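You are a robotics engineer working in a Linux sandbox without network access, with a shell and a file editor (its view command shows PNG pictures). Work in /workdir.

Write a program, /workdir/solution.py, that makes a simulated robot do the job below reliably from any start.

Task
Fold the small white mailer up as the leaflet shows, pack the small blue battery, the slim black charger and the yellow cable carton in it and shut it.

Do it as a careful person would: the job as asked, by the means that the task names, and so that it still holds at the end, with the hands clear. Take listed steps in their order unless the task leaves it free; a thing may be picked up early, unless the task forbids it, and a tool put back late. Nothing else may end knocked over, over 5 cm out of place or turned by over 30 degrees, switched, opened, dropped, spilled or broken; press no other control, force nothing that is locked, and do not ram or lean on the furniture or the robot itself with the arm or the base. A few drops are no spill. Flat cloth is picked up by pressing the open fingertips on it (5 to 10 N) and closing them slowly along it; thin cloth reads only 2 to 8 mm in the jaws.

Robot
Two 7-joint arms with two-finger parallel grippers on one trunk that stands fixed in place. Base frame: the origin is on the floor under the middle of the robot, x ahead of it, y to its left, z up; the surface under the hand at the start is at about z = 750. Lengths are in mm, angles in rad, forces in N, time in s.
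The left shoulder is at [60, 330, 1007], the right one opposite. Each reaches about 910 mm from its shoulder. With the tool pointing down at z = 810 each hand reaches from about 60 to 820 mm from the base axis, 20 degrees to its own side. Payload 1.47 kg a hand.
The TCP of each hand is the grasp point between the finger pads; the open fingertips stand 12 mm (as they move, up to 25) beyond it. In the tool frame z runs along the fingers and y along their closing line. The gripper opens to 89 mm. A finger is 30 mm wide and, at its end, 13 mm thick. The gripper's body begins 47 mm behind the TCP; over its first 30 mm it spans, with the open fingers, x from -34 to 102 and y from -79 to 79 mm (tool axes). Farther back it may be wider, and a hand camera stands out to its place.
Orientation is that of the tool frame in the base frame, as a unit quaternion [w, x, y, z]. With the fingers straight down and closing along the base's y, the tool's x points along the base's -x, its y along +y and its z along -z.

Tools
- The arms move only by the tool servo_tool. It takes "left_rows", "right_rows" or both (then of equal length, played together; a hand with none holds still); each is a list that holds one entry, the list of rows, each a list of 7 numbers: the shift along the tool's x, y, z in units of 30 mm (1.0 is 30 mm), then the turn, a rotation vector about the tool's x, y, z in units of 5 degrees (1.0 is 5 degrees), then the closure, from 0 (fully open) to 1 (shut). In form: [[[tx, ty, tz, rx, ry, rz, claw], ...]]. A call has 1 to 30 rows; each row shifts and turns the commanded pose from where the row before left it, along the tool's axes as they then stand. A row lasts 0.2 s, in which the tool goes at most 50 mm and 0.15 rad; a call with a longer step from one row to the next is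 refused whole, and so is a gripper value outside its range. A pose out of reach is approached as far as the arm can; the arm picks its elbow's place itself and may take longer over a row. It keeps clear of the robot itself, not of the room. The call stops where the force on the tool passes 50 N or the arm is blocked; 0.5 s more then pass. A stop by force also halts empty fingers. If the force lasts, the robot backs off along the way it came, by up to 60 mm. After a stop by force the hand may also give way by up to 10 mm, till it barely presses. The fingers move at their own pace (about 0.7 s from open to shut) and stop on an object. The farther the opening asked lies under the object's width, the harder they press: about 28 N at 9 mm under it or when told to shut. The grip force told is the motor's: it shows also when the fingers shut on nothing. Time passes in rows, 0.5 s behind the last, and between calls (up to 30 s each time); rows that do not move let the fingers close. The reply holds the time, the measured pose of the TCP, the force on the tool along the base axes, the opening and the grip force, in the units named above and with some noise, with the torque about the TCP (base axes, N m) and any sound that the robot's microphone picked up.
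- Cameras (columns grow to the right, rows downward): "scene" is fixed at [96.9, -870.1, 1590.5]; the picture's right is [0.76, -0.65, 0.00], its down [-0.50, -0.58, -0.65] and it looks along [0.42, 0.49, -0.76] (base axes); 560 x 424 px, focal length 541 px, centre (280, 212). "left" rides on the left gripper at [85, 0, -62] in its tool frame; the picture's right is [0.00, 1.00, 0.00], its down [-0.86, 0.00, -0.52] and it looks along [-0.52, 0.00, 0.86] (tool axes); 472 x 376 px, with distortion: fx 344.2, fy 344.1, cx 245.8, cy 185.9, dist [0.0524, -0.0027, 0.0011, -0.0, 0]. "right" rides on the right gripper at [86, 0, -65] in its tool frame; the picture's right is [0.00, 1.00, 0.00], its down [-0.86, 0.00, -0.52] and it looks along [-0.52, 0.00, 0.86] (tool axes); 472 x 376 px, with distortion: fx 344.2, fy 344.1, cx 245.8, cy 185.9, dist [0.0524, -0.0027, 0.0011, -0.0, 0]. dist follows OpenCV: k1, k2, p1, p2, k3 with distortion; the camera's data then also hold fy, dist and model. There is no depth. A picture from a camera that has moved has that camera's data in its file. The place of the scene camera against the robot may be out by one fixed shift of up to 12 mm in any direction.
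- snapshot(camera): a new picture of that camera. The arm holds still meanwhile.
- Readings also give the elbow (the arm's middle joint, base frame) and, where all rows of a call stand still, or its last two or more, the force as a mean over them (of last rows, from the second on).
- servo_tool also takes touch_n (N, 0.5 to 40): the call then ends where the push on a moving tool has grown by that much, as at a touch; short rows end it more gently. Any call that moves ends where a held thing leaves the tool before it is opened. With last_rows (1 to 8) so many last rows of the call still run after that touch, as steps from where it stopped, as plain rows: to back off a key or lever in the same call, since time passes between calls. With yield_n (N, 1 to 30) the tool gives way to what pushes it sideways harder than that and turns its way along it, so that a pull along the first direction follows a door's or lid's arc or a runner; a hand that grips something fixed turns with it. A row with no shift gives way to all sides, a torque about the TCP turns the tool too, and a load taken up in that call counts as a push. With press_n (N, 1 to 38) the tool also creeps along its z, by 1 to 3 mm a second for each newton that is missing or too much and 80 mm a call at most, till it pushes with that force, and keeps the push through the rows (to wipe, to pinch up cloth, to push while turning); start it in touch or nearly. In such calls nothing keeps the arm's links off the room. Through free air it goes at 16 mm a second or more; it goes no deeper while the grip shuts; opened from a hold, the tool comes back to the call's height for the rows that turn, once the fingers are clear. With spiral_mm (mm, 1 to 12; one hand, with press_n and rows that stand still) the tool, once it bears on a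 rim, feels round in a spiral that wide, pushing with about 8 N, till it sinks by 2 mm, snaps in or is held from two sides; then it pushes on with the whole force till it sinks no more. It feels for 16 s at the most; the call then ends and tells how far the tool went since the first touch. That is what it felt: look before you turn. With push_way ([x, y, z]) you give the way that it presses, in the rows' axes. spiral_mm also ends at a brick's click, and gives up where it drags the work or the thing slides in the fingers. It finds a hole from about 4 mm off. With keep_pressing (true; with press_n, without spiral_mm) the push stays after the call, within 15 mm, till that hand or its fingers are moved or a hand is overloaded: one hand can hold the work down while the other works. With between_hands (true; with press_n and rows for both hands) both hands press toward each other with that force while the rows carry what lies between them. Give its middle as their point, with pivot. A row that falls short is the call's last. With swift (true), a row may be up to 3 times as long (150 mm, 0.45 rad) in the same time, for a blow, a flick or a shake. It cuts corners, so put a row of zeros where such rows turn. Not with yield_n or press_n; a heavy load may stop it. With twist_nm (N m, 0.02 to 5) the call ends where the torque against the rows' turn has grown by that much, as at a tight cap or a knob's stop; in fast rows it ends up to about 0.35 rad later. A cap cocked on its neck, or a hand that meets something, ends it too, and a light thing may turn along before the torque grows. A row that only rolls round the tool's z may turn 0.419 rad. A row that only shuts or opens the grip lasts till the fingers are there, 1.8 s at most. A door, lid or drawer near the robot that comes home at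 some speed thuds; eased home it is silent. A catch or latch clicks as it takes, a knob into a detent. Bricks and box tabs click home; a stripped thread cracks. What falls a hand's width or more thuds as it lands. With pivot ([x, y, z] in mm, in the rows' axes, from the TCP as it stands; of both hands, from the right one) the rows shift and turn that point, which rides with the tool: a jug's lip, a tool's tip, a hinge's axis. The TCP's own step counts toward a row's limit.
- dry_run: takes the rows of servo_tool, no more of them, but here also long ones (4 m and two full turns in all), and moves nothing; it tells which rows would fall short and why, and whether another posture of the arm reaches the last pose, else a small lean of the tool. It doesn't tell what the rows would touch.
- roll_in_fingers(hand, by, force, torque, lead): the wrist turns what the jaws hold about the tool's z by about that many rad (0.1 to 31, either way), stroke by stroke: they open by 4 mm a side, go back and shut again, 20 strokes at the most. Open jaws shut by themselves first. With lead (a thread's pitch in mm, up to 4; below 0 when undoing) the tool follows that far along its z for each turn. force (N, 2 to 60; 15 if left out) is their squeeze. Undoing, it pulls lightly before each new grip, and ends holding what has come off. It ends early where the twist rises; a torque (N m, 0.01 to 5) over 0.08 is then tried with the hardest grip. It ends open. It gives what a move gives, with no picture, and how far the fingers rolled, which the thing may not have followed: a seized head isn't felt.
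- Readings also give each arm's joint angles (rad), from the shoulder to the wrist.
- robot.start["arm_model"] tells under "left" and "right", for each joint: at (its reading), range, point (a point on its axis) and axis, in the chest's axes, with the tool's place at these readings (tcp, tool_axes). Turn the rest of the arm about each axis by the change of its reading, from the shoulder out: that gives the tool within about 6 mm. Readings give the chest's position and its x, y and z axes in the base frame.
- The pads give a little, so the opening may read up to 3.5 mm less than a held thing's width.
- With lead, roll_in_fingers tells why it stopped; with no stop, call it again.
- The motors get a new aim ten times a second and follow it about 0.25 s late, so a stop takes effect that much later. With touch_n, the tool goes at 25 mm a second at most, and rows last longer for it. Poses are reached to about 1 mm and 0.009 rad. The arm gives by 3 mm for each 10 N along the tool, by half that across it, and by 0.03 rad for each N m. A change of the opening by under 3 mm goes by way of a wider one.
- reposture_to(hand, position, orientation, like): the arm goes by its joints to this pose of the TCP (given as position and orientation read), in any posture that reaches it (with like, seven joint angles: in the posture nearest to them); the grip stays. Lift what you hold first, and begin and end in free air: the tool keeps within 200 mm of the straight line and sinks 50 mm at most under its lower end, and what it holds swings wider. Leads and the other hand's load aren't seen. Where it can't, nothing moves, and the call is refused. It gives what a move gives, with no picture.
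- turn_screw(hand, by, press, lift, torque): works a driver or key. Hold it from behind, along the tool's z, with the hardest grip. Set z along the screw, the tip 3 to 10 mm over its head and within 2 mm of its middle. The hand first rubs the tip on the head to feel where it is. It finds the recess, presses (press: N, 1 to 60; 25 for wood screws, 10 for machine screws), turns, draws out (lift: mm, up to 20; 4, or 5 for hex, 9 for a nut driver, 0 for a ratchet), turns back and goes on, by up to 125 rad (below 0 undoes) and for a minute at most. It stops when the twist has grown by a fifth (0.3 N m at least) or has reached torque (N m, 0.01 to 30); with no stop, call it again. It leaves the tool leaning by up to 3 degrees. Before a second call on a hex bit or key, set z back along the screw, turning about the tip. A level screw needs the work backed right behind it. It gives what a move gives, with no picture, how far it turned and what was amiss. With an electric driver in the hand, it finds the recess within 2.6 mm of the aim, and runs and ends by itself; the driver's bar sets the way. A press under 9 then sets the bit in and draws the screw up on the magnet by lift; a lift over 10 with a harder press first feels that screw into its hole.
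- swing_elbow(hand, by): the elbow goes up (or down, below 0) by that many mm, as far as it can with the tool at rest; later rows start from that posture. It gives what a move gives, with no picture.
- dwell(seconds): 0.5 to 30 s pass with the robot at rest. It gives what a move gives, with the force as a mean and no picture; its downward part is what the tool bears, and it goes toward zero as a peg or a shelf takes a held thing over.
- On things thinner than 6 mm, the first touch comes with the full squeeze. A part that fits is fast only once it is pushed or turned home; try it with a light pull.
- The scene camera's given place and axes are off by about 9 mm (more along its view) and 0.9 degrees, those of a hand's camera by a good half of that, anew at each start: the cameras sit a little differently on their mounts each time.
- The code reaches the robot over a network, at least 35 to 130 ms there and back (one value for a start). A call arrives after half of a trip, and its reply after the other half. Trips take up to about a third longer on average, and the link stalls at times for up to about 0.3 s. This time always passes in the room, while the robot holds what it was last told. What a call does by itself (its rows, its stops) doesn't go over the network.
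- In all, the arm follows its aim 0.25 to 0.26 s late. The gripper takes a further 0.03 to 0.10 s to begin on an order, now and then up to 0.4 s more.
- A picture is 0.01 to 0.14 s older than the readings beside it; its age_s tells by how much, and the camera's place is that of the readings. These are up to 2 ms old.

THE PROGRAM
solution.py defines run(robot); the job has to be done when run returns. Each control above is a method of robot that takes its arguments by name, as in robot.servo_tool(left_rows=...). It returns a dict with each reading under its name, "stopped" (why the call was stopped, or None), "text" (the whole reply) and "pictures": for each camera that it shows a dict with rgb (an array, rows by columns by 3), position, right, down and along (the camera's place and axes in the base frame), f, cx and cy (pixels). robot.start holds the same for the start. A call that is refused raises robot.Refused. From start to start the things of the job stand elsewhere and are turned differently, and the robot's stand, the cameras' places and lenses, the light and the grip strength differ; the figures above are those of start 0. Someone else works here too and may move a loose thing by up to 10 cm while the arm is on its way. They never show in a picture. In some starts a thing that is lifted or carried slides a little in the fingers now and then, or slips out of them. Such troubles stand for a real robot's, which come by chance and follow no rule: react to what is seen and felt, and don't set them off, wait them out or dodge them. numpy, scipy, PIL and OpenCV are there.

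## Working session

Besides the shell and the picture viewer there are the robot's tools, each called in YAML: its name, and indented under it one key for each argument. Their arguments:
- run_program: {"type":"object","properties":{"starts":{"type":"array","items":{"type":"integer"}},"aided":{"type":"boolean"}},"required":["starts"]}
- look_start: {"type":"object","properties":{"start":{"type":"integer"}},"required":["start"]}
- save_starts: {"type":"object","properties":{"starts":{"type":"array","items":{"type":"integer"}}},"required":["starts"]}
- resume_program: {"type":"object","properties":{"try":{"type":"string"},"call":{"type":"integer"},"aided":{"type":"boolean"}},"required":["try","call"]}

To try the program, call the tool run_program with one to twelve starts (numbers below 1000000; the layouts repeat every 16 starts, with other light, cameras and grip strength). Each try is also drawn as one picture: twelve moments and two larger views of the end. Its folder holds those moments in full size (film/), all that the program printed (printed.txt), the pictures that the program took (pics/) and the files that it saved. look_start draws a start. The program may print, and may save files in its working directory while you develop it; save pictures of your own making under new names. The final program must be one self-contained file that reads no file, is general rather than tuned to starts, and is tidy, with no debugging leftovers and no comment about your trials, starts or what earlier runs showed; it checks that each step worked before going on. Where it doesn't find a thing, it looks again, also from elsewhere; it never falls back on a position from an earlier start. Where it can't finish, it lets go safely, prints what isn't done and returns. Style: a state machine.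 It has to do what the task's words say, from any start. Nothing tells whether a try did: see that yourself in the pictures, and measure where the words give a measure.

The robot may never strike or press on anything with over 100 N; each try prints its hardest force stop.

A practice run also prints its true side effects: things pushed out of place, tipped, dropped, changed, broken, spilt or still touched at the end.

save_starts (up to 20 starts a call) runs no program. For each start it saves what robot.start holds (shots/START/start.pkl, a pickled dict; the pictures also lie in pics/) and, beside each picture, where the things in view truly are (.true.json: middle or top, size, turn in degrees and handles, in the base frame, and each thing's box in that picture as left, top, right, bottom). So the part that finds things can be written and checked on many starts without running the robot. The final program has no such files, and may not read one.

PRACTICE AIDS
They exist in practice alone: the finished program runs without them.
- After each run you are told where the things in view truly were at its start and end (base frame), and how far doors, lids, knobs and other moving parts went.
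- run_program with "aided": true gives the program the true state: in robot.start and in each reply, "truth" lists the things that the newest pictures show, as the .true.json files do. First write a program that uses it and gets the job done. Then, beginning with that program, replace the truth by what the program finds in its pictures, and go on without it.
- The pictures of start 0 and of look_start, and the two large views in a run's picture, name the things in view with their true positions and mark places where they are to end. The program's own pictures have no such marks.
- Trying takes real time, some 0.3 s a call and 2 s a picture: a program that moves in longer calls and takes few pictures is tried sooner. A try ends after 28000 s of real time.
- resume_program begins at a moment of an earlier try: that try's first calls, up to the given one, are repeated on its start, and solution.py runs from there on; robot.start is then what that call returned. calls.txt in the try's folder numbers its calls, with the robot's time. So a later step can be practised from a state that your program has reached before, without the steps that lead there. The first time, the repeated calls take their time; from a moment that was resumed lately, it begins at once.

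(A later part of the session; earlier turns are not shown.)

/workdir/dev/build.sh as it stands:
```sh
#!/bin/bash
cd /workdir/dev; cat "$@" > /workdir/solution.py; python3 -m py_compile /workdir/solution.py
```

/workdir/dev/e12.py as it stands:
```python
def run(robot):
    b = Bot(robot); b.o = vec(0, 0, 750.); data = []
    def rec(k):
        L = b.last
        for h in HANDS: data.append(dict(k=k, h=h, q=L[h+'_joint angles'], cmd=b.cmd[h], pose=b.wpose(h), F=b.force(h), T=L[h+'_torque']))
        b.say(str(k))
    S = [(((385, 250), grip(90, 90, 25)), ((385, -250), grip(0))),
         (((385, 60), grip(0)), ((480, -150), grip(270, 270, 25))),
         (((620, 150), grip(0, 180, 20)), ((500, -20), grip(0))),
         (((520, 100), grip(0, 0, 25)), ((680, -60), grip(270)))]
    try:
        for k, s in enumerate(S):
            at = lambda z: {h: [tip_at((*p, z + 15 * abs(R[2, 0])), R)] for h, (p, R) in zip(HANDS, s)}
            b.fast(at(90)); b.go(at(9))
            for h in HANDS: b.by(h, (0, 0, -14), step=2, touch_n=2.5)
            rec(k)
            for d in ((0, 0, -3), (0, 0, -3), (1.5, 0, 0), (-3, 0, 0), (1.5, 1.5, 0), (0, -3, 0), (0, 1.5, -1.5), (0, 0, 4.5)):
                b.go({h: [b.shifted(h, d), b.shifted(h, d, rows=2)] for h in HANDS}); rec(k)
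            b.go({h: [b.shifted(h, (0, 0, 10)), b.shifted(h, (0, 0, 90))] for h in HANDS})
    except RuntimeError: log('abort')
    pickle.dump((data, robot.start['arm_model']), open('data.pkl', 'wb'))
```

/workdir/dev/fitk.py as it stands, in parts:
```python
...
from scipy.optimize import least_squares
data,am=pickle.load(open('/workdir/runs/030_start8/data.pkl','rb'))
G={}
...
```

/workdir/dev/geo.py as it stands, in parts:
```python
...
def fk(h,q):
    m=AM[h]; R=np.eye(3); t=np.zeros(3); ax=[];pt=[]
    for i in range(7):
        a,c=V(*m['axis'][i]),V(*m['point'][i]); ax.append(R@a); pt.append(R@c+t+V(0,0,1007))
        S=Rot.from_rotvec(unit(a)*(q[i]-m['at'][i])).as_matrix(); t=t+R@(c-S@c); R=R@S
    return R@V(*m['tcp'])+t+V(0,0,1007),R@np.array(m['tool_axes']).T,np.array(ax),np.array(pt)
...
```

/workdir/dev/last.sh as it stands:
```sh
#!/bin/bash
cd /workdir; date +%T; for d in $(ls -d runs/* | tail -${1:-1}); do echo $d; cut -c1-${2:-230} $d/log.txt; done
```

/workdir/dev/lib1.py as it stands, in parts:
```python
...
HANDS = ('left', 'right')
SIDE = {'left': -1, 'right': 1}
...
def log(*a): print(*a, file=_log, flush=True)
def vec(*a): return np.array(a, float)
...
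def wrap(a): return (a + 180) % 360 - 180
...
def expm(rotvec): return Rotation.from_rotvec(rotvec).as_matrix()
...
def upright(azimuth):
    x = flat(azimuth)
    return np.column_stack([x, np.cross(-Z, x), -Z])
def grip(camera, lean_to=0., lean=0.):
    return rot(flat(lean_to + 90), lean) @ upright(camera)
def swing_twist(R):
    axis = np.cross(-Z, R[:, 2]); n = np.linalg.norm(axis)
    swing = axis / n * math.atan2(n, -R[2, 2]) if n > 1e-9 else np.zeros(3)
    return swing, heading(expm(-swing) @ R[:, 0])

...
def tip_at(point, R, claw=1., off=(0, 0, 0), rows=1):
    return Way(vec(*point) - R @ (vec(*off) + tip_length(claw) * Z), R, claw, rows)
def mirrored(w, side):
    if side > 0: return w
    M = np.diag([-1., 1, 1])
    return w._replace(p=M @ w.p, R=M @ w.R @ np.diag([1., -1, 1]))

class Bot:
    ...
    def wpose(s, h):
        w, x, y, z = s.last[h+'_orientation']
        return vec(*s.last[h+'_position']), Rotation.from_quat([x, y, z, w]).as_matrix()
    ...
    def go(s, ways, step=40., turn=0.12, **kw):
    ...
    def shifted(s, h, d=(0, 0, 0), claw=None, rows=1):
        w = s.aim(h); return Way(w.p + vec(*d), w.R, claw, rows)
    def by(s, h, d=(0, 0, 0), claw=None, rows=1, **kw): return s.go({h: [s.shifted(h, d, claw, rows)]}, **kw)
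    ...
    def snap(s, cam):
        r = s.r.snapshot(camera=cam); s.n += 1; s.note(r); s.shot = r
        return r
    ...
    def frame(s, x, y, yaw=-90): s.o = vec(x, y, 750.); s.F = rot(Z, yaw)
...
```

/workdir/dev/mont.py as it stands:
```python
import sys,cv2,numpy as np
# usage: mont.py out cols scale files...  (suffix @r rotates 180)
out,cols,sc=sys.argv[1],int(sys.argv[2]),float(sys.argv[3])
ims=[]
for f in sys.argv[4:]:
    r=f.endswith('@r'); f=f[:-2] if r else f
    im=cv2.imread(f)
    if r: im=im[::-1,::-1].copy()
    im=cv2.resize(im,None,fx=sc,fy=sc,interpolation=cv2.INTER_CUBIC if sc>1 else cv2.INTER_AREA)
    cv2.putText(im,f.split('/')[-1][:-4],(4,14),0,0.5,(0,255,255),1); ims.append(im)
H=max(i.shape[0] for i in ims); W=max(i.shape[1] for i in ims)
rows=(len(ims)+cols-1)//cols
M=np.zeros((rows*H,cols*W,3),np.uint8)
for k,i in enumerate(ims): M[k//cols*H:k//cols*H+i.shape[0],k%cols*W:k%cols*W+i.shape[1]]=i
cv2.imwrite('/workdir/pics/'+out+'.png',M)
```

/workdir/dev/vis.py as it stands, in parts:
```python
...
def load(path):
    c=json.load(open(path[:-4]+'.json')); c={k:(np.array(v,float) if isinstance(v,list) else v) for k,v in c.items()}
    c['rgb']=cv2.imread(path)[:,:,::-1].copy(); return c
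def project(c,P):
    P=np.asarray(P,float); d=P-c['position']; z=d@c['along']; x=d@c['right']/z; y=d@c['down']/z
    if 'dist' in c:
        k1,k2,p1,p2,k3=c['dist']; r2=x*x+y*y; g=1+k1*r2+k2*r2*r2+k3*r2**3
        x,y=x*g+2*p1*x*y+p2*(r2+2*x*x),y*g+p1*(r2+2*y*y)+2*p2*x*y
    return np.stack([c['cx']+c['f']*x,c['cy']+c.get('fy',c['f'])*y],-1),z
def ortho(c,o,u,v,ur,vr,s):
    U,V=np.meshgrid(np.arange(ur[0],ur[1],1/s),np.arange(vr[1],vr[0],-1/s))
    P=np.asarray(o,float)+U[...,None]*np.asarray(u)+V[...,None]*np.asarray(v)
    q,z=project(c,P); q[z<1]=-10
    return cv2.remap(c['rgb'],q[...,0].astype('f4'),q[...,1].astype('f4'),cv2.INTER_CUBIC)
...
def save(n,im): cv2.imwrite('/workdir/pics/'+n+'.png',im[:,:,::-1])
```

resume_program:
  try: "031_start8"
  call: 61
  aided: true

```text
start 8: the program ran to its end; ended at 98 s after 1 calls; force stops 0; side effects: spares mailer front is still touched; picture: runs/032_start8/film.png
truly, at the start (base frame, mm): small white mailer middle [484.0, 35.0, 751.0], turned -89.0 degrees; small blue battery middle [651.0, 280.0, 759.0], turned -34.0 degrees; small white mailer inside top [488.0, 35.0, 753.0], turned -89.0 degrees; slim black charger middle [575.0, -246.0, 758.0], turned 107.0 degrees; yellow cable carton middle [587.0, -321.0, 758.0], turned -111.0 degrees; small white mailer left front ear middle [401.0, 141.0, 751.0], turned to -0.0 degrees (shut 90.0, open 0.0); small white mailer left outer wall middle [482.0, 155.0, 751.0], turned to -0.0 degrees (shut 90.0, open 0.0); small white mailer left wall top middle [482.0, 190.0, 751.0], turned to -0.0 degrees (shut 90.0, open 0.0); small white mailer left inner wall middle [481.0, 224.0, 751.0], turned to 0.0 degrees (shut 90.0, open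 0.0); small white mailer front wall middle [401.0, 34.0, 751.0], turned to 0.0 degrees (shut 90.0, open 0.0); small white mailer left back ear middle [564.0, 143.0, 751.0], turned to 0.0 degrees (shut 90.0, open 0.0); small white mailer right inner wall middle [486.0, -154.0, 751.0], turned to 0.0 degrees (shut 90.0, open 0.0); small white mailer right wall top middle [485.0, -120.0, 751.0], turned to -0.0 degrees (shut 90.0, open 0.0); small white mailer back wall middle [567.0, 36.0, 751.0], turned to -0.0 degrees (shut 90.0, open 0.0); small white mailer right front ear middle [403.0, -74.0, 751.0], turned to -0.0 degrees (shut 90.0, open 0.0); small white mailer right outer wall middle [485.0, -85.0, 751.0], turned to -0.0 degrees (shut 90.0, open 0.0)
truly, at the end (base frame, mm): small white mailer middle [394.0, 20.0, 752.0], turned -90.0 degrees; small white mailer inside top [398.0, 20.0, 753.0], turned -90.0 degrees; slim black charger middle [575.0, -246.0, 758.0], turned 107.0 degrees; yellow cable carton middle [587.0, -321.0, 758.0], turned -111.0 degrees; small white mailer front wall middle [342.0, 20.0, 783.0], turned to 89.5 degrees (shut 90.0, open 0.0); small white mailer right front ear middle [338.0, -87.0, 782.0], turned to -10.9 degrees (shut 90.0, open 0.0); small white mailer right outer wall middle [394.0, -100.0, 752.0], turned to 0.2 degrees (shut 90.0, open 0.0); small white mailer left front ear middle [339.0, 128.0, 782.0], turned to -10.9 degrees (shut 90.0, open 0.0); small white mailer left inner wall middle [395.0, 209.0, 752.0], turned to 0.9 degrees (shut 90.0, open 0.0); small white mailer left wall top middle [395.0, 175.0, 752.0], turned to -1.0 degrees (shut 90.0, open 0.0); small white mailer right wall top middle [394.0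, -135.0, 752.0], turned to -0.0 degrees (shut 90.0, open 0.0); small white mailer back wall middle [454.0, 20.0, 782.0], turned to 75.7 degrees (shut 90.0, open 0.0); small white mailer right back ear middle [453.0, -88.0, 781.0], turned to -0.9 degrees (shut 90.0, open 0.0); small white mailer left outer wall middle [395.0, 140.0, 752.0], turned to 0.1 degrees (shut 90.0, open 0.0); small white mailer right inner wall middle [393.0, -169.0, 752.0], turned to -0.0 degrees (shut 90.0, open 0.0); small white mailer left back ear middle [454.0, 128.0, 781.0], turned to -0.9 degrees (shut 90.0, open 0.0)
truly, parts that move: small white mailer left front ear turns from 90 (shut) to 0 (open) degrees: -0 at the start, -11 to -0 on the way, -10.9 at the end; small white mailer left outer wall turns from 90 (shut) to 0 (open) degrees: -0 at the start, -1.2 to 0.6 on the way, 0.1 at the end; small white mailer left wall top turns from 90 (shut) to 0 (open) degrees: -0 at the start, -1.2 to 0.2 on the way, -1 at the end; small white mailer left inner wall turns from 90 (shut) to 0 (open) degrees: 0 at the start, 0 to 1.3 on the way, 0.9 at the end; small white mailer front wall turns from 90 (shut) to 0 (open) degrees: 0 at the start, 0 to 90.1 on the way, 89.5 at the end; small white mailer left back ear turns from 90 (shut) to 0 (open) degrees: 0 at the start, -13.4 to 0.1 on the way, -0.9 at the end; small white mailer right inner wall turns from 90 (shut) to 0 (open) degrees: 0 at the start, 0 to 0 on the way, -0 at the end; small white mailer right wall top turns from 90 (shut) to 0 (open) degrees: -0 at the start, -0 to -0 on the way, -0 at the end
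```

```bash
cd /workdir; sed -n 58,63p runs/031_start8/calls.txt; dev/last.sh 1 210
```

```text
58 89.9 s servo_tool
59 92.7 s servo_tool
60 94.1 s servo_tool
61 95.5 s servo_tool
62 96.8 s servo_tool
63 97.8 s servo_tool
10:09:10
runs/032_start8
   ODD 1 ['the left forearm leant on something, up to 101 N', 'hardest press of base, trunk or arm so far: 97 N', 'stopped in row 7 (left hand): the arm was blocked (forearm on something outside); the commanded
ABORT stopped
```

```bash
cd /workdir; cat runs/032_start8/log.txt | cut -c1-700; python3 dev/mont.py a 2 1 $(ls runs/032_start8/film/*.png | tail -2)
```

```text
   ODD 1 ['the left forearm leant on something, up to 101 N', 'hardest press of base, trunk or arm so far: 97 N', 'stopped in row 7 (left hand): the arm was blocked (forearm on something outside); the commanded pose is now the measured one'] 
ABORT stopped
```

View /workdir/pics/a.png

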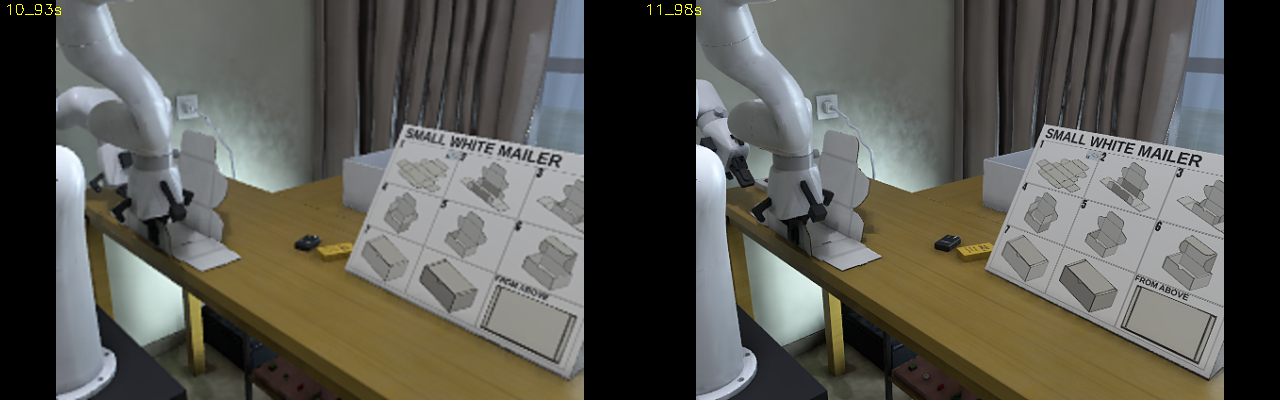

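```bash
cd /workdir; python3 - <<'E'
import sys; sys.path.insert(0,'dev')
from vis import *
ims=[]
for n in (8,0,4,7):
    c=load(glob.glob(f'shots/{n}/pics/*scene.png')[0]); ims.append(c['rgb'])
    for Yw in (500,600,700,800):
        q,_=project(c,[[300,Yw,750],[900,Yw,750]]); cv2.line(ims[-1],tuple(q[0].astype(int).tolist()),tuple(q[1].astype(int).tolist()),(255,0,0),1); cv2.putText(ims[-1],str(Yw),tuple(q[1].astype(int).tolist()),0,.35,(255,255,0))
save('a',np.vstack([np.hstack(ims[:2]),np.hstack(ims[2:])]))
E
```

```text
(no output)
```

View /workdir/pics/a.png

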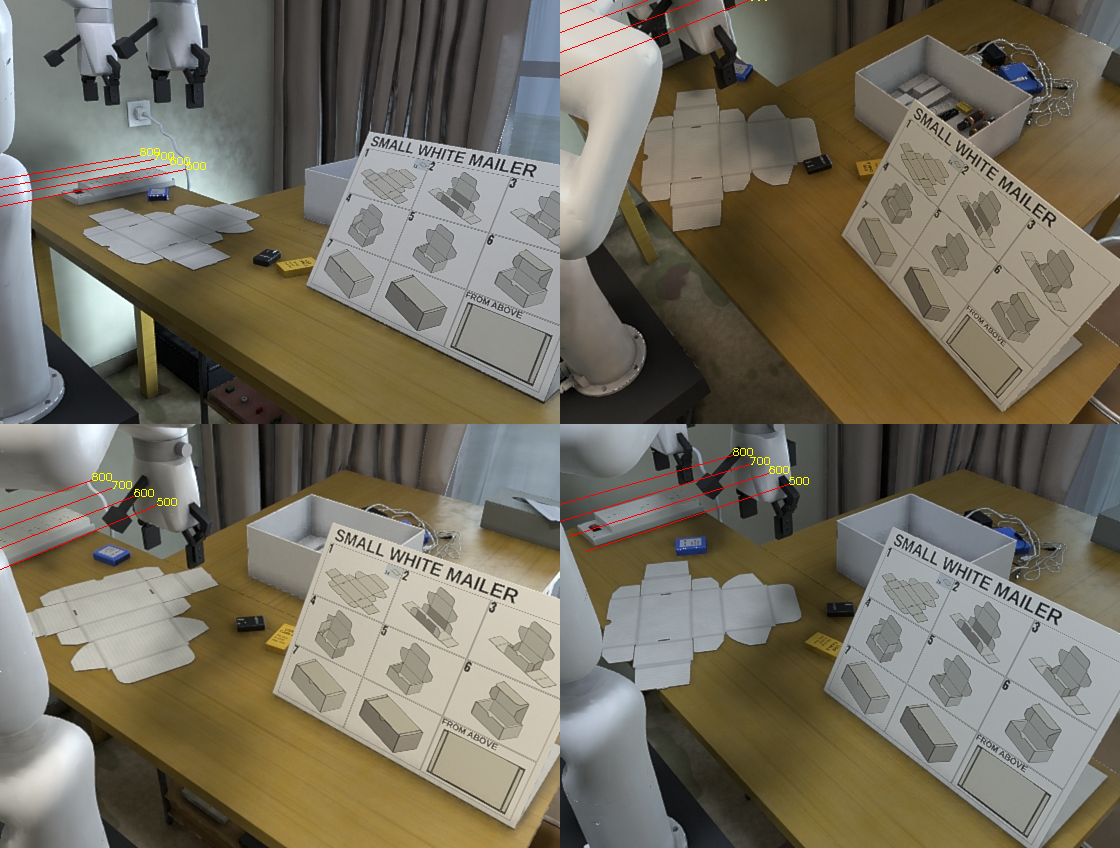

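```bash
cd /workdir/dev; cat > e13.py <<'E'
def run(robot):
    b = Bot(robot); b.o = vec(0, 0, 750.); L = b.last
    log(np.degrees(L['left_joint angles']).round(), L['left_elbow'], L['left_position'], b.wpose('left')[1].round(2))
    b.snap('left')
    b.by('left', (0, -60, 60)); log(np.degrees(b.last['left_joint angles']).round(), b.last['left_elbow'])
    for p, R in (((420, 230, 260), grip(270, 270, 20)), ((420, 300, 260), grip(270, 270, 35)), ((330, 300, 260), grip(270, 270, 35))):
        b.go({'left': [tip_at(p, R)]}); log(np.degrees(b.last['left_joint angles']).round(), b.last['left_elbow']); b.snap('left')
E
./build.sh lib1.py e13.py; tail -3 ../runs/032_start8/calls.txt
```

```text
60 93.1 s servo_tool
61 94.4 s servo_tool
62 97.9 s servo_tool
```

resume_program:
  try: "032_start8"
  call: 62

```text
start 8: the program crashed; ended at 99 s after 2 calls; force stops 0; side effects: spares mailer front is still touched; picture: runs/033_start8/film.png
truly, at the start (base frame, mm): small white mailer middle [484.0, 35.0, 751.0], turned -89.0 degrees; small blue battery middle [651.0, 280.0, 759.0], turned -34.0 degrees; small white mailer inside top [488.0, 35.0, 753.0], turned -89.0 degrees; slim black charger middle [575.0, -246.0, 758.0], turned 107.0 degrees; yellow cable carton middle [587.0, -321.0, 758.0], turned -111.0 degrees; small white mailer left front ear middle [401.0, 141.0, 751.0], turned to -0.0 degrees (shut 90.0, open 0.0); small white mailer left outer wall middle [482.0, 155.0, 751.0], turned to -0.0 degrees (shut 90.0, open 0.0); small white mailer left wall top middle [482.0, 190.0, 751.0], turned to -0.0 degrees (shut 90.0, open 0.0); small white mailer left inner wall middle [481.0, 224.0, 751.0], turned to 0.0 degrees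 (shut 90.0, open 0.0); small white mailer front wall middle [401.0, 34.0, 751.0], turned to 0.0 degrees (shut 90.0, open 0.0); small white mailer left back ear middle [564.0, 143.0, 751.0], turned to 0.0 degrees (shut 90.0, open 0.0); small white mailer right inner wall middle [486.0, -154.0, 751.0], turned to 0.0 degrees (shut 90.0, open 0.0); small white mailer right wall top middle [485.0, -120.0, 751.0], turned to -0.0 degrees (shut 90.0, open 0.0); small white mailer back wall middle [567.0, 36.0, 751.0], turned to -0.0 degrees (shut 90.0, open 0.0); small white mailer right front ear middle [403.0, -74.0, 751.0], turned to -0.0 degrees (shut 90.0, open 0.0); small white mailer right outer wall middle [485.0, -85.0, 751.0], turned to -0.0 degrees (shut 90.0, open 0.0)
truly, at the end (base frame, mm): small white mailer middle [394.0, 20.0, 752.0], turned -90.0 degrees; small white mailer inside top [398.0, 20.0, 753.0], turned -90.0 degrees; slim black charger middle [575.0, -246.0, 758.0], turned 107.0 degrees; yellow cable carton middle [587.0, -321.0, 758.0], turned -111.0 degrees; small white mailer front wall middle [343.0, 20.0, 783.0], turned to 89.5 degrees (shut 90.0, open 0.0); small white mailer right front ear middle [338.0, -87.0, 782.0], turned to -10.9 degrees (shut 90.0, open 0.0); small white mailer right outer wall middle [394.0, -100.0, 752.0], turned to 0.2 degrees (shut 90.0, open 0.0); small white mailer left front ear middle [339.0, 128.0, 782.0], turned to -10.9 degrees (shut 90.0, open 0.0); small white mailer left inner wall middle [395.0, 209.0, 752.0], turned to 0.9 degrees (shut 90.0, open 0.0); small white mailer right wall top middle [394.0, -135.0, 752.0], turned to -0.0 degrees (shut 90.0, open 0.0); small white mailer left wall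 top middle [395.0, 175.0, 752.0], turned to -1.0 degrees (shut 90.0, open 0.0); small white mailer back wall middle [454.0, 20.0, 782.0], turned to 75.0 degrees (shut 90.0, open 0.0); small white mailer right back ear middle [454.0, -88.0, 780.0], turned to -0.9 degrees (shut 90.0, open 0.0); small white mailer left outer wall middle [395.0, 140.0, 752.0], turned to 0.1 degrees (shut 90.0, open 0.0); small white mailer right inner wall middle [394.0, -169.0, 752.0], turned to -0.0 degrees (shut 90.0, open 0.0); small white mailer right lid wing middle [474.0, -80.0, 861.0], turned to 0.1 degrees (shut 90.0, open 0.0)
truly, parts that move: small white mailer left front ear turns from 90 (shut) to 0 (open) degrees: -0 at the start, -10.9 to -0 on the way, -10.9 at the end; small white mailer left outer wall turns from 90 (shut) to 0 (open) degrees: -0 at the start, -0 to 0.1 on the way, 0.1 at the end; small white mailer left wall top turns from 90 (shut) to 0 (open) degrees: -0 at the start, -1 to -0 on the way, -1 at the end; small white mailer left inner wall turns from 90 (shut) to 0 (open) degrees: 0 at the start, 0 to 0.9 on the way, 0.9 at the end; small white mailer front wall turns from 90 (shut) to 0 (open) degrees: 0 at the start, 0 to 89.8 on the way, 89.5 at the end; small white mailer left back ear turns from 90 (shut) to 0 (open) degrees: 0 at the start, -0.9 to 0 on the way, -0.9 at the end; small white mailer right inner wall turns from 90 (shut) to 0 (open) degrees: 0 at the start, 0 to 0 on the way, -0 at the end; small white mailer right wall top turns from 90 (shut) to 0 (open) degrees: -0 at the start, -0 to -0 on the way, -0 at the end
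Traceback (most recent call last):
  File "solution.py", line 149, in run
    b.by('left', (0, -60, 60)); log(np.degrees(b.last['left_joint angles']).round(), b.last['left_elbow'])
    ~~~~^^^^^^^^^^^^^^^^^^^^^^
  File "solution.py", line 117, in by
    def by(s, h, d=(0, 0, 0), claw=None, rows=1, **kw): return s.go({h: [s.shifted(h, d, claw, rows)]}, **kw)
                                                               ~~~~^^^^^^^^^^^^^^^^^^^^^^^^^^^^^^^^^^^^^^^^^^
  File "solution.py", line 111, in go
    if bad and 'touch_n' not in kw: raise RuntimeError('stopped')
                                    ^^^^^^^^^^^^^^^^^^^^^^^^^^^^^
RuntimeError: stopped
```

```bash
cd /workdir; dev/last.sh 1 310; d=$(ls -d runs/* | tail -1); ls $d/pics; python3 dev/mont.py a 2 1 $(ls $d/pics/*left.png | tail -4)
```

```text
10:11:03
runs/033_start8
[ 61. -54. -82. 168. -14.  32.   3.] [-6.2, 556.6, 1185.4] [341.3, 213.4, 850.7] [[ 1.    0.01  0.05]
 [ 0.05 -0.69 -0.72]
 [ 0.03  0.72 -0.69]]
   ODD 2 ['the left forearm leant on something, up to 51 N', 'hardest press of base, trunk or arm so far: 97 N', 'stopped in row 2 (left hand): the arm was blocked (forearm on something outside); the commanded pose is now the measured one'] 
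082_left.json
082_left.png
```

View /workdir/pics/a.png

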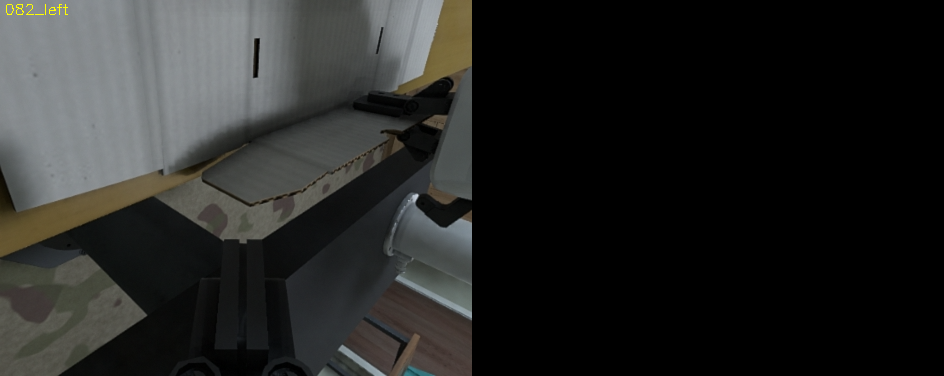

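```bash
cd /workdir; python3 - <<'E'
import sys; sys.path.insert(0,'dev')
from vis import *
ims=[]
for n in range(16):
    c=load(glob.glob(f'shots/{n}/pics/*scene.png')[0])
    im=ortho(c,(0,0,750),(0,-1,0),(1,0,0),(-900,600),(150,950),0.26)
    for y in range(-400,901,100):
        x=int((900-y)*.26); im[::4,x]=(255,0,0) if y%500 else (0,255,255)
    for x in range(200,950,200): im[int((950-x)*.26),::4]=(255,0,0)
    cv2.putText(im,str(n),(3,14),0,.5,(255,255,0),2); ims.append(im)
save('a',np.vstack([np.hstack(ims[i:i+4]) for i in range(0,16,4)]))
E
```

```text
(no output)
```

View /workdir/pics/a.png

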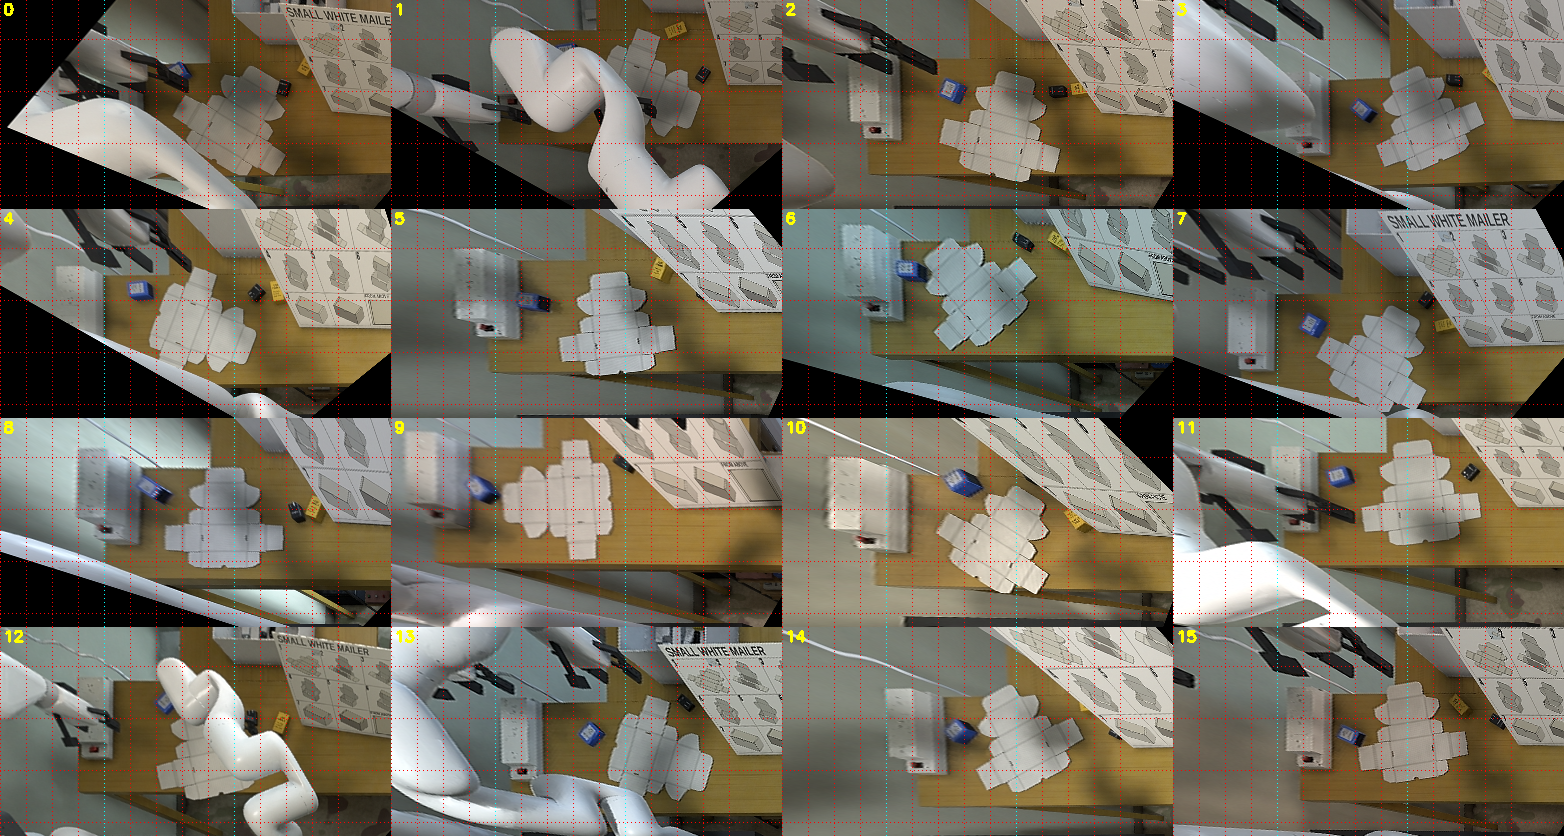

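```bash
cd /workdir/dev
cat > e13.py <<'E'
def run(robot):
    b = Bot(robot); b.frame(395, 0); data = []
    def rec(t):
        L = b.last; data.append((t, {h: (L[h+'_joint angles'], b.wpose(h), L[h+'_elbow']) for h in HANDS}))
        log(t, L['clock'], *[f"{np.degrees(L[h+'_joint angles']).round().astype(int).tolist()} E{np.round(L[h+'_elbow']).astype(int).tolist()}" for h in HANDS])
    def both(t, *ws, fast=True):
        (b.fast if fast else b.go)({h: [mirrored(w, SIDE[h]) for w in ws] for h in HANDS}); rec(t)
    rec('start')
    try:
        both('park', tip_at((200, 0, 200), grip(20)))
        both('hold', tip_at((170, 0, 90), grip(0, 0, 25)))
        b.go({h: [b.shifted(h, rows=8)] for h in HANDS}); rec('still')
        both('roll1', tip_at((180, -30, 100), grip(60, 0, 35)))
        both('roll2', tip_at((185, -50, 100), grip(120, 0, 50)))
        both('roll3', tip_at((190, -70, 100), grip(165, 0, 65)))
        for h in HANDS:
            b.last = robot.swing_elbow(hand=h, by=150); rec('swing'); log(b.last['text'][:200] if h == 'left' else '')
        both('in', tip_at((100, -20, 90), grip(170, 0, 65)))
        both('back', tip_at((160, 75, 90), grip(180, 0, 65)))
        both('lift', tip_at((222, -22, 90), grip(180)))
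        both('lift2', tip_at((245, -10, 90), grip(255)))
        both('over', tip_at((100, -10, 130), grip(270, 0, 10)))
        for h in HANDS:
            b.last = robot.swing_elbow(hand=h, by=150); rec('swing')
        for h in HANDS:
            w = mirrored(tip_at((190, -70, 100), grip(165, 0, 65)), SIDE[h]); p, R = b.o + b.F @ w.p, b.F @ w.R
            like = np.radians([20, 0, 0, 130, 0, 60, 0]) * (1 if h == 'left' else vec(-1, 1, 1, 1, 1, 1, 1))
            b.last = robot.reposture_to(hand=h, position=p.tolist(), orientation=np.roll(Rotation.from_matrix(R).as_quat(), 1).tolist(), like=like.tolist()); rec('reposture'); log(b.last['text'][:200] if h == 'left' else '')
    except (RuntimeError, robot.Refused) as e: log('abort', e)
    pickle.dump((data, robot.start['arm_model']), open('data.pkl', 'wb'))
E
./build.sh lib1.py e13.py
```

```text
(no output)
```

run_program:
  starts: [9]

```text
start 9: the program ran to its end; ended at 29 s after 17 calls; force stops 0; side effects: none; picture: runs/034_start9/film.png
truly, at the start (base frame, mm): small white mailer middle [613.0, 115.0, 751.0], turned 3.0 degrees; small blue battery middle [635.0, 436.0, 759.0], turned 129.0 degrees; small white mailer inside top [613.0, 119.0, 753.0], turned 3.0 degrees; slim black charger middle [742.0, -61.0, 758.0], turned -30.0 degrees; yellow cable carton middle [733.0, -169.0, 758.0], turned 28.0 degrees; mailer leaflet middle [689.0, -444.0, 883.0], turned -88.0 degrees; small white mailer left lid wing middle [504.0, 273.0, 751.0], turned to 0.0 degrees (shut 90.0, open 0.0); small white mailer left back ear middle [501.0, 190.0, 751.0], turned to 0.0 degrees (shut 90.0, open 0.0); small white mailer left inner wall middle [425.0, 104.0, 751.0], turned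 to -0.0 degrees (shut 90.0, open 0.0); small white mailer left wall top middle [459.0, 106.0, 751.0], turned to -0.0 degrees (shut 90.0, open 0.0); small white mailer left outer wall middle [494.0, 108.0, 751.0], turned to -0.0 degrees (shut 90.0, open 0.0); small white mailer lid middle [603.0, 280.0, 751.0], turned to -0.0 degrees (shut 90.0, open 0.0); small white mailer back wall middle [608.0, 198.0, 751.0], turned to -0.0 degrees (shut 90.0, open 0.0); small white mailer tuck flap middle [599.0, 357.0, 751.0], turned to -0.0 degrees (shut 90.0, open 0.0); small white mailer left front ear middle [511.0, 28.0, 751.0], turned to -0.0 degrees (shut 90.0, open 0.0)
truly, at the end (base frame, mm): small white mailer middle [613.0, 115.0, 751.0], turned 3.0 degrees; small blue battery middle [635.0, 436.0, 759.0], turned 129.0 degrees; small white mailer inside top [613.0, 119.0, 753.0], turned 3.0 degrees; slim black charger middle [742.0, -61.0, 758.0], turned -30.0 degrees; yellow cable carton middle [733.0, -169.0, 758.0], turned 28.0 degrees; small white mailer left inner wall middle [425.0, 104.0, 751.0], turned to -0.0 degrees (shut 90.0, open 0.0); small white mailer left wall top middle [459.0, 106.0, 751.0], turned to -0.0 degrees (shut 90.0, open 0.0); small white mailer left back ear middle [501.0, 190.0, 751.0], turned to 0.0 degrees (shut 90.0, open 0.0); small white mailer left lid wing middle [504.0, 273.0, 751.0], turned to 0.0 degrees (shut 90.0, open 0.0); small white mailer left outer wall middle [494.0, 108.0, 751.0], turned to -0.0 degrees (shut 90.0, open 0.0); small white mailer left front ear middle [511.0, 28.0, 751.0], turned to -0.0 degrees (shut 90.0, open 0.0); small white mailer back wall middle [608.0, 198.0, 751.0], turned to -0.0 degrees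 (shut 90.0, open 0.0); small white mailer lid middle [603.0, 280.0, 751.0], turned to -0.0 degrees (shut 90.0, open 0.0); small white mailer tuck flap middle [599.0, 357.0, 751.0], turned to -0.0 degrees (shut 90.0, open 0.0); small white mailer front wall middle [618.0, 33.0, 751.0], turned to 0.0 degrees (shut 90.0, open 0.0); small white mailer right lid wing middle [703.0, 285.0, 751.0], turned to 0.0 degrees (shut 90.0, open 0.0)
truly, parts that move: small white mailer left lid wing turns from 90 (shut) to 0 (open) degrees: 0 at the start, 0 to 0 on the way, 0 at the end; small white mailer left back ear turns from 90 (shut) to 0 (open) degrees: 0 at the start, 0 to 0 on the way, 0 at the end; small white mailer left inner wall turns from 90 (shut) to 0 (open) degrees: -0 at the start, -0 to -0 on the way, -0 at the end; small white mailer left wall top turns from 90 (shut) to 0 (open) degrees: -0 at the start, -0 to -0 on the way, -0 at the end; small white mailer left outer wall turns from 90 (shut) to 0 (open) degrees: -0 at the start, -0 to -0 on the way, -0 at the end; small white mailer lid turns from 90 (shut) to 0 (open) degrees: -0 at the start, -0 to -0 on the way, -0 at the end; small white mailer back wall turns from 90 (shut) to 0 (open) degrees: -0 at the start, -0 to -0 on the way, -0 at the end; small white mailer tuck flap turns from 90 (shut) to 0 (open) degrees: -0 at the start, -0 to -0 on the way, -0 at the end
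```

```bash
cd /workdir; dev/last.sh 1 310
```

```text
10:13:53
runs/034_start9
start 0.0 [83, -49, -43, 121, -31, 98, -134] E[69, 531, 1229] [-19, 8, -17, 100, 2, 72, 143] E[144, -371, 1289]
park 3.4 [30, -22, -7, 137, -3, 65, 94] E[10, 362, 1300] [13, -22, 8, 137, 3, 64, 89] E[1, -337, 1297]
hold 4.5 [37, -14, -23, 152, 31, 39, 79] E[57, 360, 1302] [16, -12, -3, 151, 37, 41, 75] E[50, -333, 1305]
still 6.7 [37, -14, -23, 153, 32, 38, 79] E[57, 360, 1302] [17, -12, -3, 152, 37, 41, 75] E[48, -338, 1306]
roll1 8.3 [45, -24, -40, 160, 32, 39, 13] E[25, 413, 1290] [24, -19, -18, 158, 43, 45, 4] E[23, -368, 1301]
roll2 9.9 [58, -37, -67, 164, 27, 39, -55] E[13, 491, 1255] [31, -19, -37, 161, 52, 52, -73] E[27, -384, 1297]
roll3 11.1 [61, -53, -90, 165, 12, 41, -102] E[-6, 560, 1188] [36, -8, -54, 160, 59, 69, -138] E[74, -371, 1303]
swing 12.8 [45, -12, -63, 160, 57, 66, -136] E[66, 388, 1301] [36, -8, -54, 160, 59, 69, -137] E[76, -373, 1301]
clock: 12.8
left_position: [324.5, 211.5, 860.2]
left_orientation: [0.424, 0.67, -0.514, 0.326]
left_ft_force: [-0.3, -0.6, 1.3]
left_torque: [0.01, -0.03, -0.04]
left_width: 0.0
left_gripper_force: 1
swing 13.8 [45, -12, -63, 160, 57, 66, -136] E[71, 390, 1300] [36, -8, -54, 160, 59, 69, -137] E[76, -373, 1301]

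in 14.8 [58, 6, -56, 152, 83, 71, -144] E[128, 302, 1296] [47, 5, -44, 152, 83, 70, -143] E[131, -307, 1295]
back 15.8 [42, 27, -53, 132, 82, 90, -152] E[210, 255, 1255] [36, 24, -47, 133, 80, 87, -152] E[205, -269, 1258]
lift 17.5 [41, -19, -23, 153, -10, 45, -63] E[33, 378, 1300] [36, -19, -17, 153, -8, 45, -65] E[28, -369, 1302]
lift2 19.1 [51, -21, -36, 152, -17, 46, -137] E[42, 398, 1297] [45, -19, -31, 152, -14, 45, -140] E[39, -387, 1297]
over 20.4 [66, -16, -34, 143, 0, 45, -148] E[70, 376, 1303] [59, -14, -28, 143, 2, 44, -149] E[69, -367, 1302]
swing 21.4 [66, -16, -34, 143, 0, 45, -148] E[70, 376, 1303] [59, -14, -28, 143, 3, 44, -150] E[69, -367, 1302]
swing 22.3 [66, -16, -34, 143, 0, 45, -148] E[70, 376, 1303] [59, -14, -28, 143, 3, 44, -150] E[69, -367, 1302]
reposture 24.2 [62, -51, -89, 165, 16, 42, -104] E[-5, 553, 1194] [59, -14, -28, 143, 3, 44, -149] E[69, -367, 1302]
clock: 24.2
left_position: [324.7, 211.5, 860.2]
left_orientation: [0.428, 0.668, -0.514, 0.326]
left_ft_force: [-0.8, 0.0, 0.1]
left_torque: [-0.02, -0.02, 0.0]
left_width: 0.0
left_gripper_force: 14
reposture 29.2 [62, -51, -89, 164, 16, 42, -104] E[-5, 553, 1194] [-125, 95, 74, 162, -47, 56, -57] E[-65, -600, 965]
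```

```bash
cd /workdir/dev; cat > fitik.py <<'E'
import pickle,numpy as np,geo,time
from geo import *
from scipy.optimize import least_squares
data,am=pickle.load(open('/workdir/runs/034_start9/data.pkl','rb'))
import importlib.util,os; os.chdir('/tmp'); sp=importlib.util.spec_from_file_location('l','/workdir/dev/lib1.py'); L=importlib.util.module_from_spec(sp); sp.loader.exec_module(L)
def track(h,q,P0,P1,W,gain=0,q0=None):
    s0,a0=L.swing_twist(P0[1]); s1,a1=L.swing_twist(P1[1]); q=np.array(q); dq7=None
    return s0,a0,s1,a1
segs=[]
for (t0,A),(t1,B) in zip(data,data[1:]):
    if t1 in('swing','reposture','still'): continue
    for h in('left','right'):
        s0,a0=L.swing_twist(A[h][1][1]); s1,a1=L.swing_twist(B[h][1][1]); 
        want=-L.SIDE[h]*np.degrees(B[h][0][6]-A[h][0][6]); a1=a0+want+L.wrap(a1-a0-want)
        segs.append((t1,h,np.array(A[h][0]),np.array(B[h][0]),[(A[h][1][0]*(1-t)+B[h][1][0]*t,L.expm(s0+t*(s1-s0))@L.upright(a0+t*(a1-a0))) for t in np.linspace(0,1,13)[1:]]))
def sim(h,q,path,w):
    q=q.copy()
    for p,R in path+path[-1:]:
        a,S,ax,pt=fk(h,q); e=np.r_[(p-a)/300,Rot.from_matrix(R@S.T).as_rotvec()]; J=np.r_[np.cross(ax,a-pt).T/300,ax.T]*w
        q+=w*(J.T@np.linalg.solve(J@J.T+1e-5*np.eye(6),e))
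    return q
for t,h,q,q1,path in segs: print(t,h,np.degrees(sim(h,q,path,np.ones(7))-q1).round(), np.degrees(q1-q).round())
E
python3 fitik.py
```

```text
park left [ 1. -0. -1. -0. -1.  0.  1.] [-54.  27.  36.  16.  28. -33. 228.]
park right [ 1. -0. -1.  0. -0. -0.  0.] [ 32. -30.  25.  37.   1.  -8. -55.]
hold left [-1.  0.  1.  0.  1.  0. -0.] [  7.   8. -16.  15.  34. -26. -15.]
hold right [ 1. -0. -0.  0. -0. -0.  0.] [  4.  10. -10.  14.  34. -23. -14.]
roll1 left [-1.  0.  1. -0.  1.  0. -1.] [  9. -11. -17.   7.   0.   1. -67.]
roll1 right [-2.  0.  2. -0.  1.  0. -0.] [  7.  -7. -15.   6.   6.   4. -71.]
roll2 left [ 0.  0. -0. -0. -0.  0. -0.] [ 13. -13. -27.   4.  -6.   0. -67.]
roll2 right [ 1. -0. -1.  0. -0. -0.  0.] [  7.   0. -19.   3.   9.   7. -77.]
roll3 left [-0. -0. -0.  0. -0. -0.  0.] [  3. -16. -23.   1. -14.   2. -47.]
roll3 right [ 1. -0. -1.  0. -0. -0.  0.] [  5.  11. -18.  -1.   7.  17. -64.]
in left [ 0.  0. -0. -0.  0.  0. -0.] [13. 18.  8. -8. 26.  5. -8.]
in right [ 1.  0. -1. -0. -0.  0.  0.] [11. 13. 10. -8. 23.  0. -6.]
back left [ 0.  0. -1. -0.  0.  1. -0.] [-16.  21.   3. -20.  -1.  19.  -9.]
back right [-1. -0.  1. -0. -0. -0.  0.] [-11.  19.  -2. -19.  -3.  17.  -9.]
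lift left [ 2. -0. -2. -0. -1.  0.  1.] [ -1. -46.  30.  21. -92. -45.  89.]
lift right [ 2. -0. -3.  0. -1.  0.  1.] [ -0. -43.  29.  21. -88. -42.  87.]
lift2 left [ 1. -0. -1. -0. -1.  0.  1.] [ 10.  -1. -14.  -1.  -7.   1. -74.]
lift2 right [ 1. -0. -1. -0. -0. -0.  0.] [  9.  -1. -14.  -1.  -6.   1. -75.]
over left [ 1. -0. -1. -0. -0.  0.  0.] [ 15.   5.   2.  -9.  17.  -1. -11.]
over right [ 1. -0. -1.  0. -0.  0.  0.] [ 14.   5.   3.  -9.  16.  -1. -10.]
```

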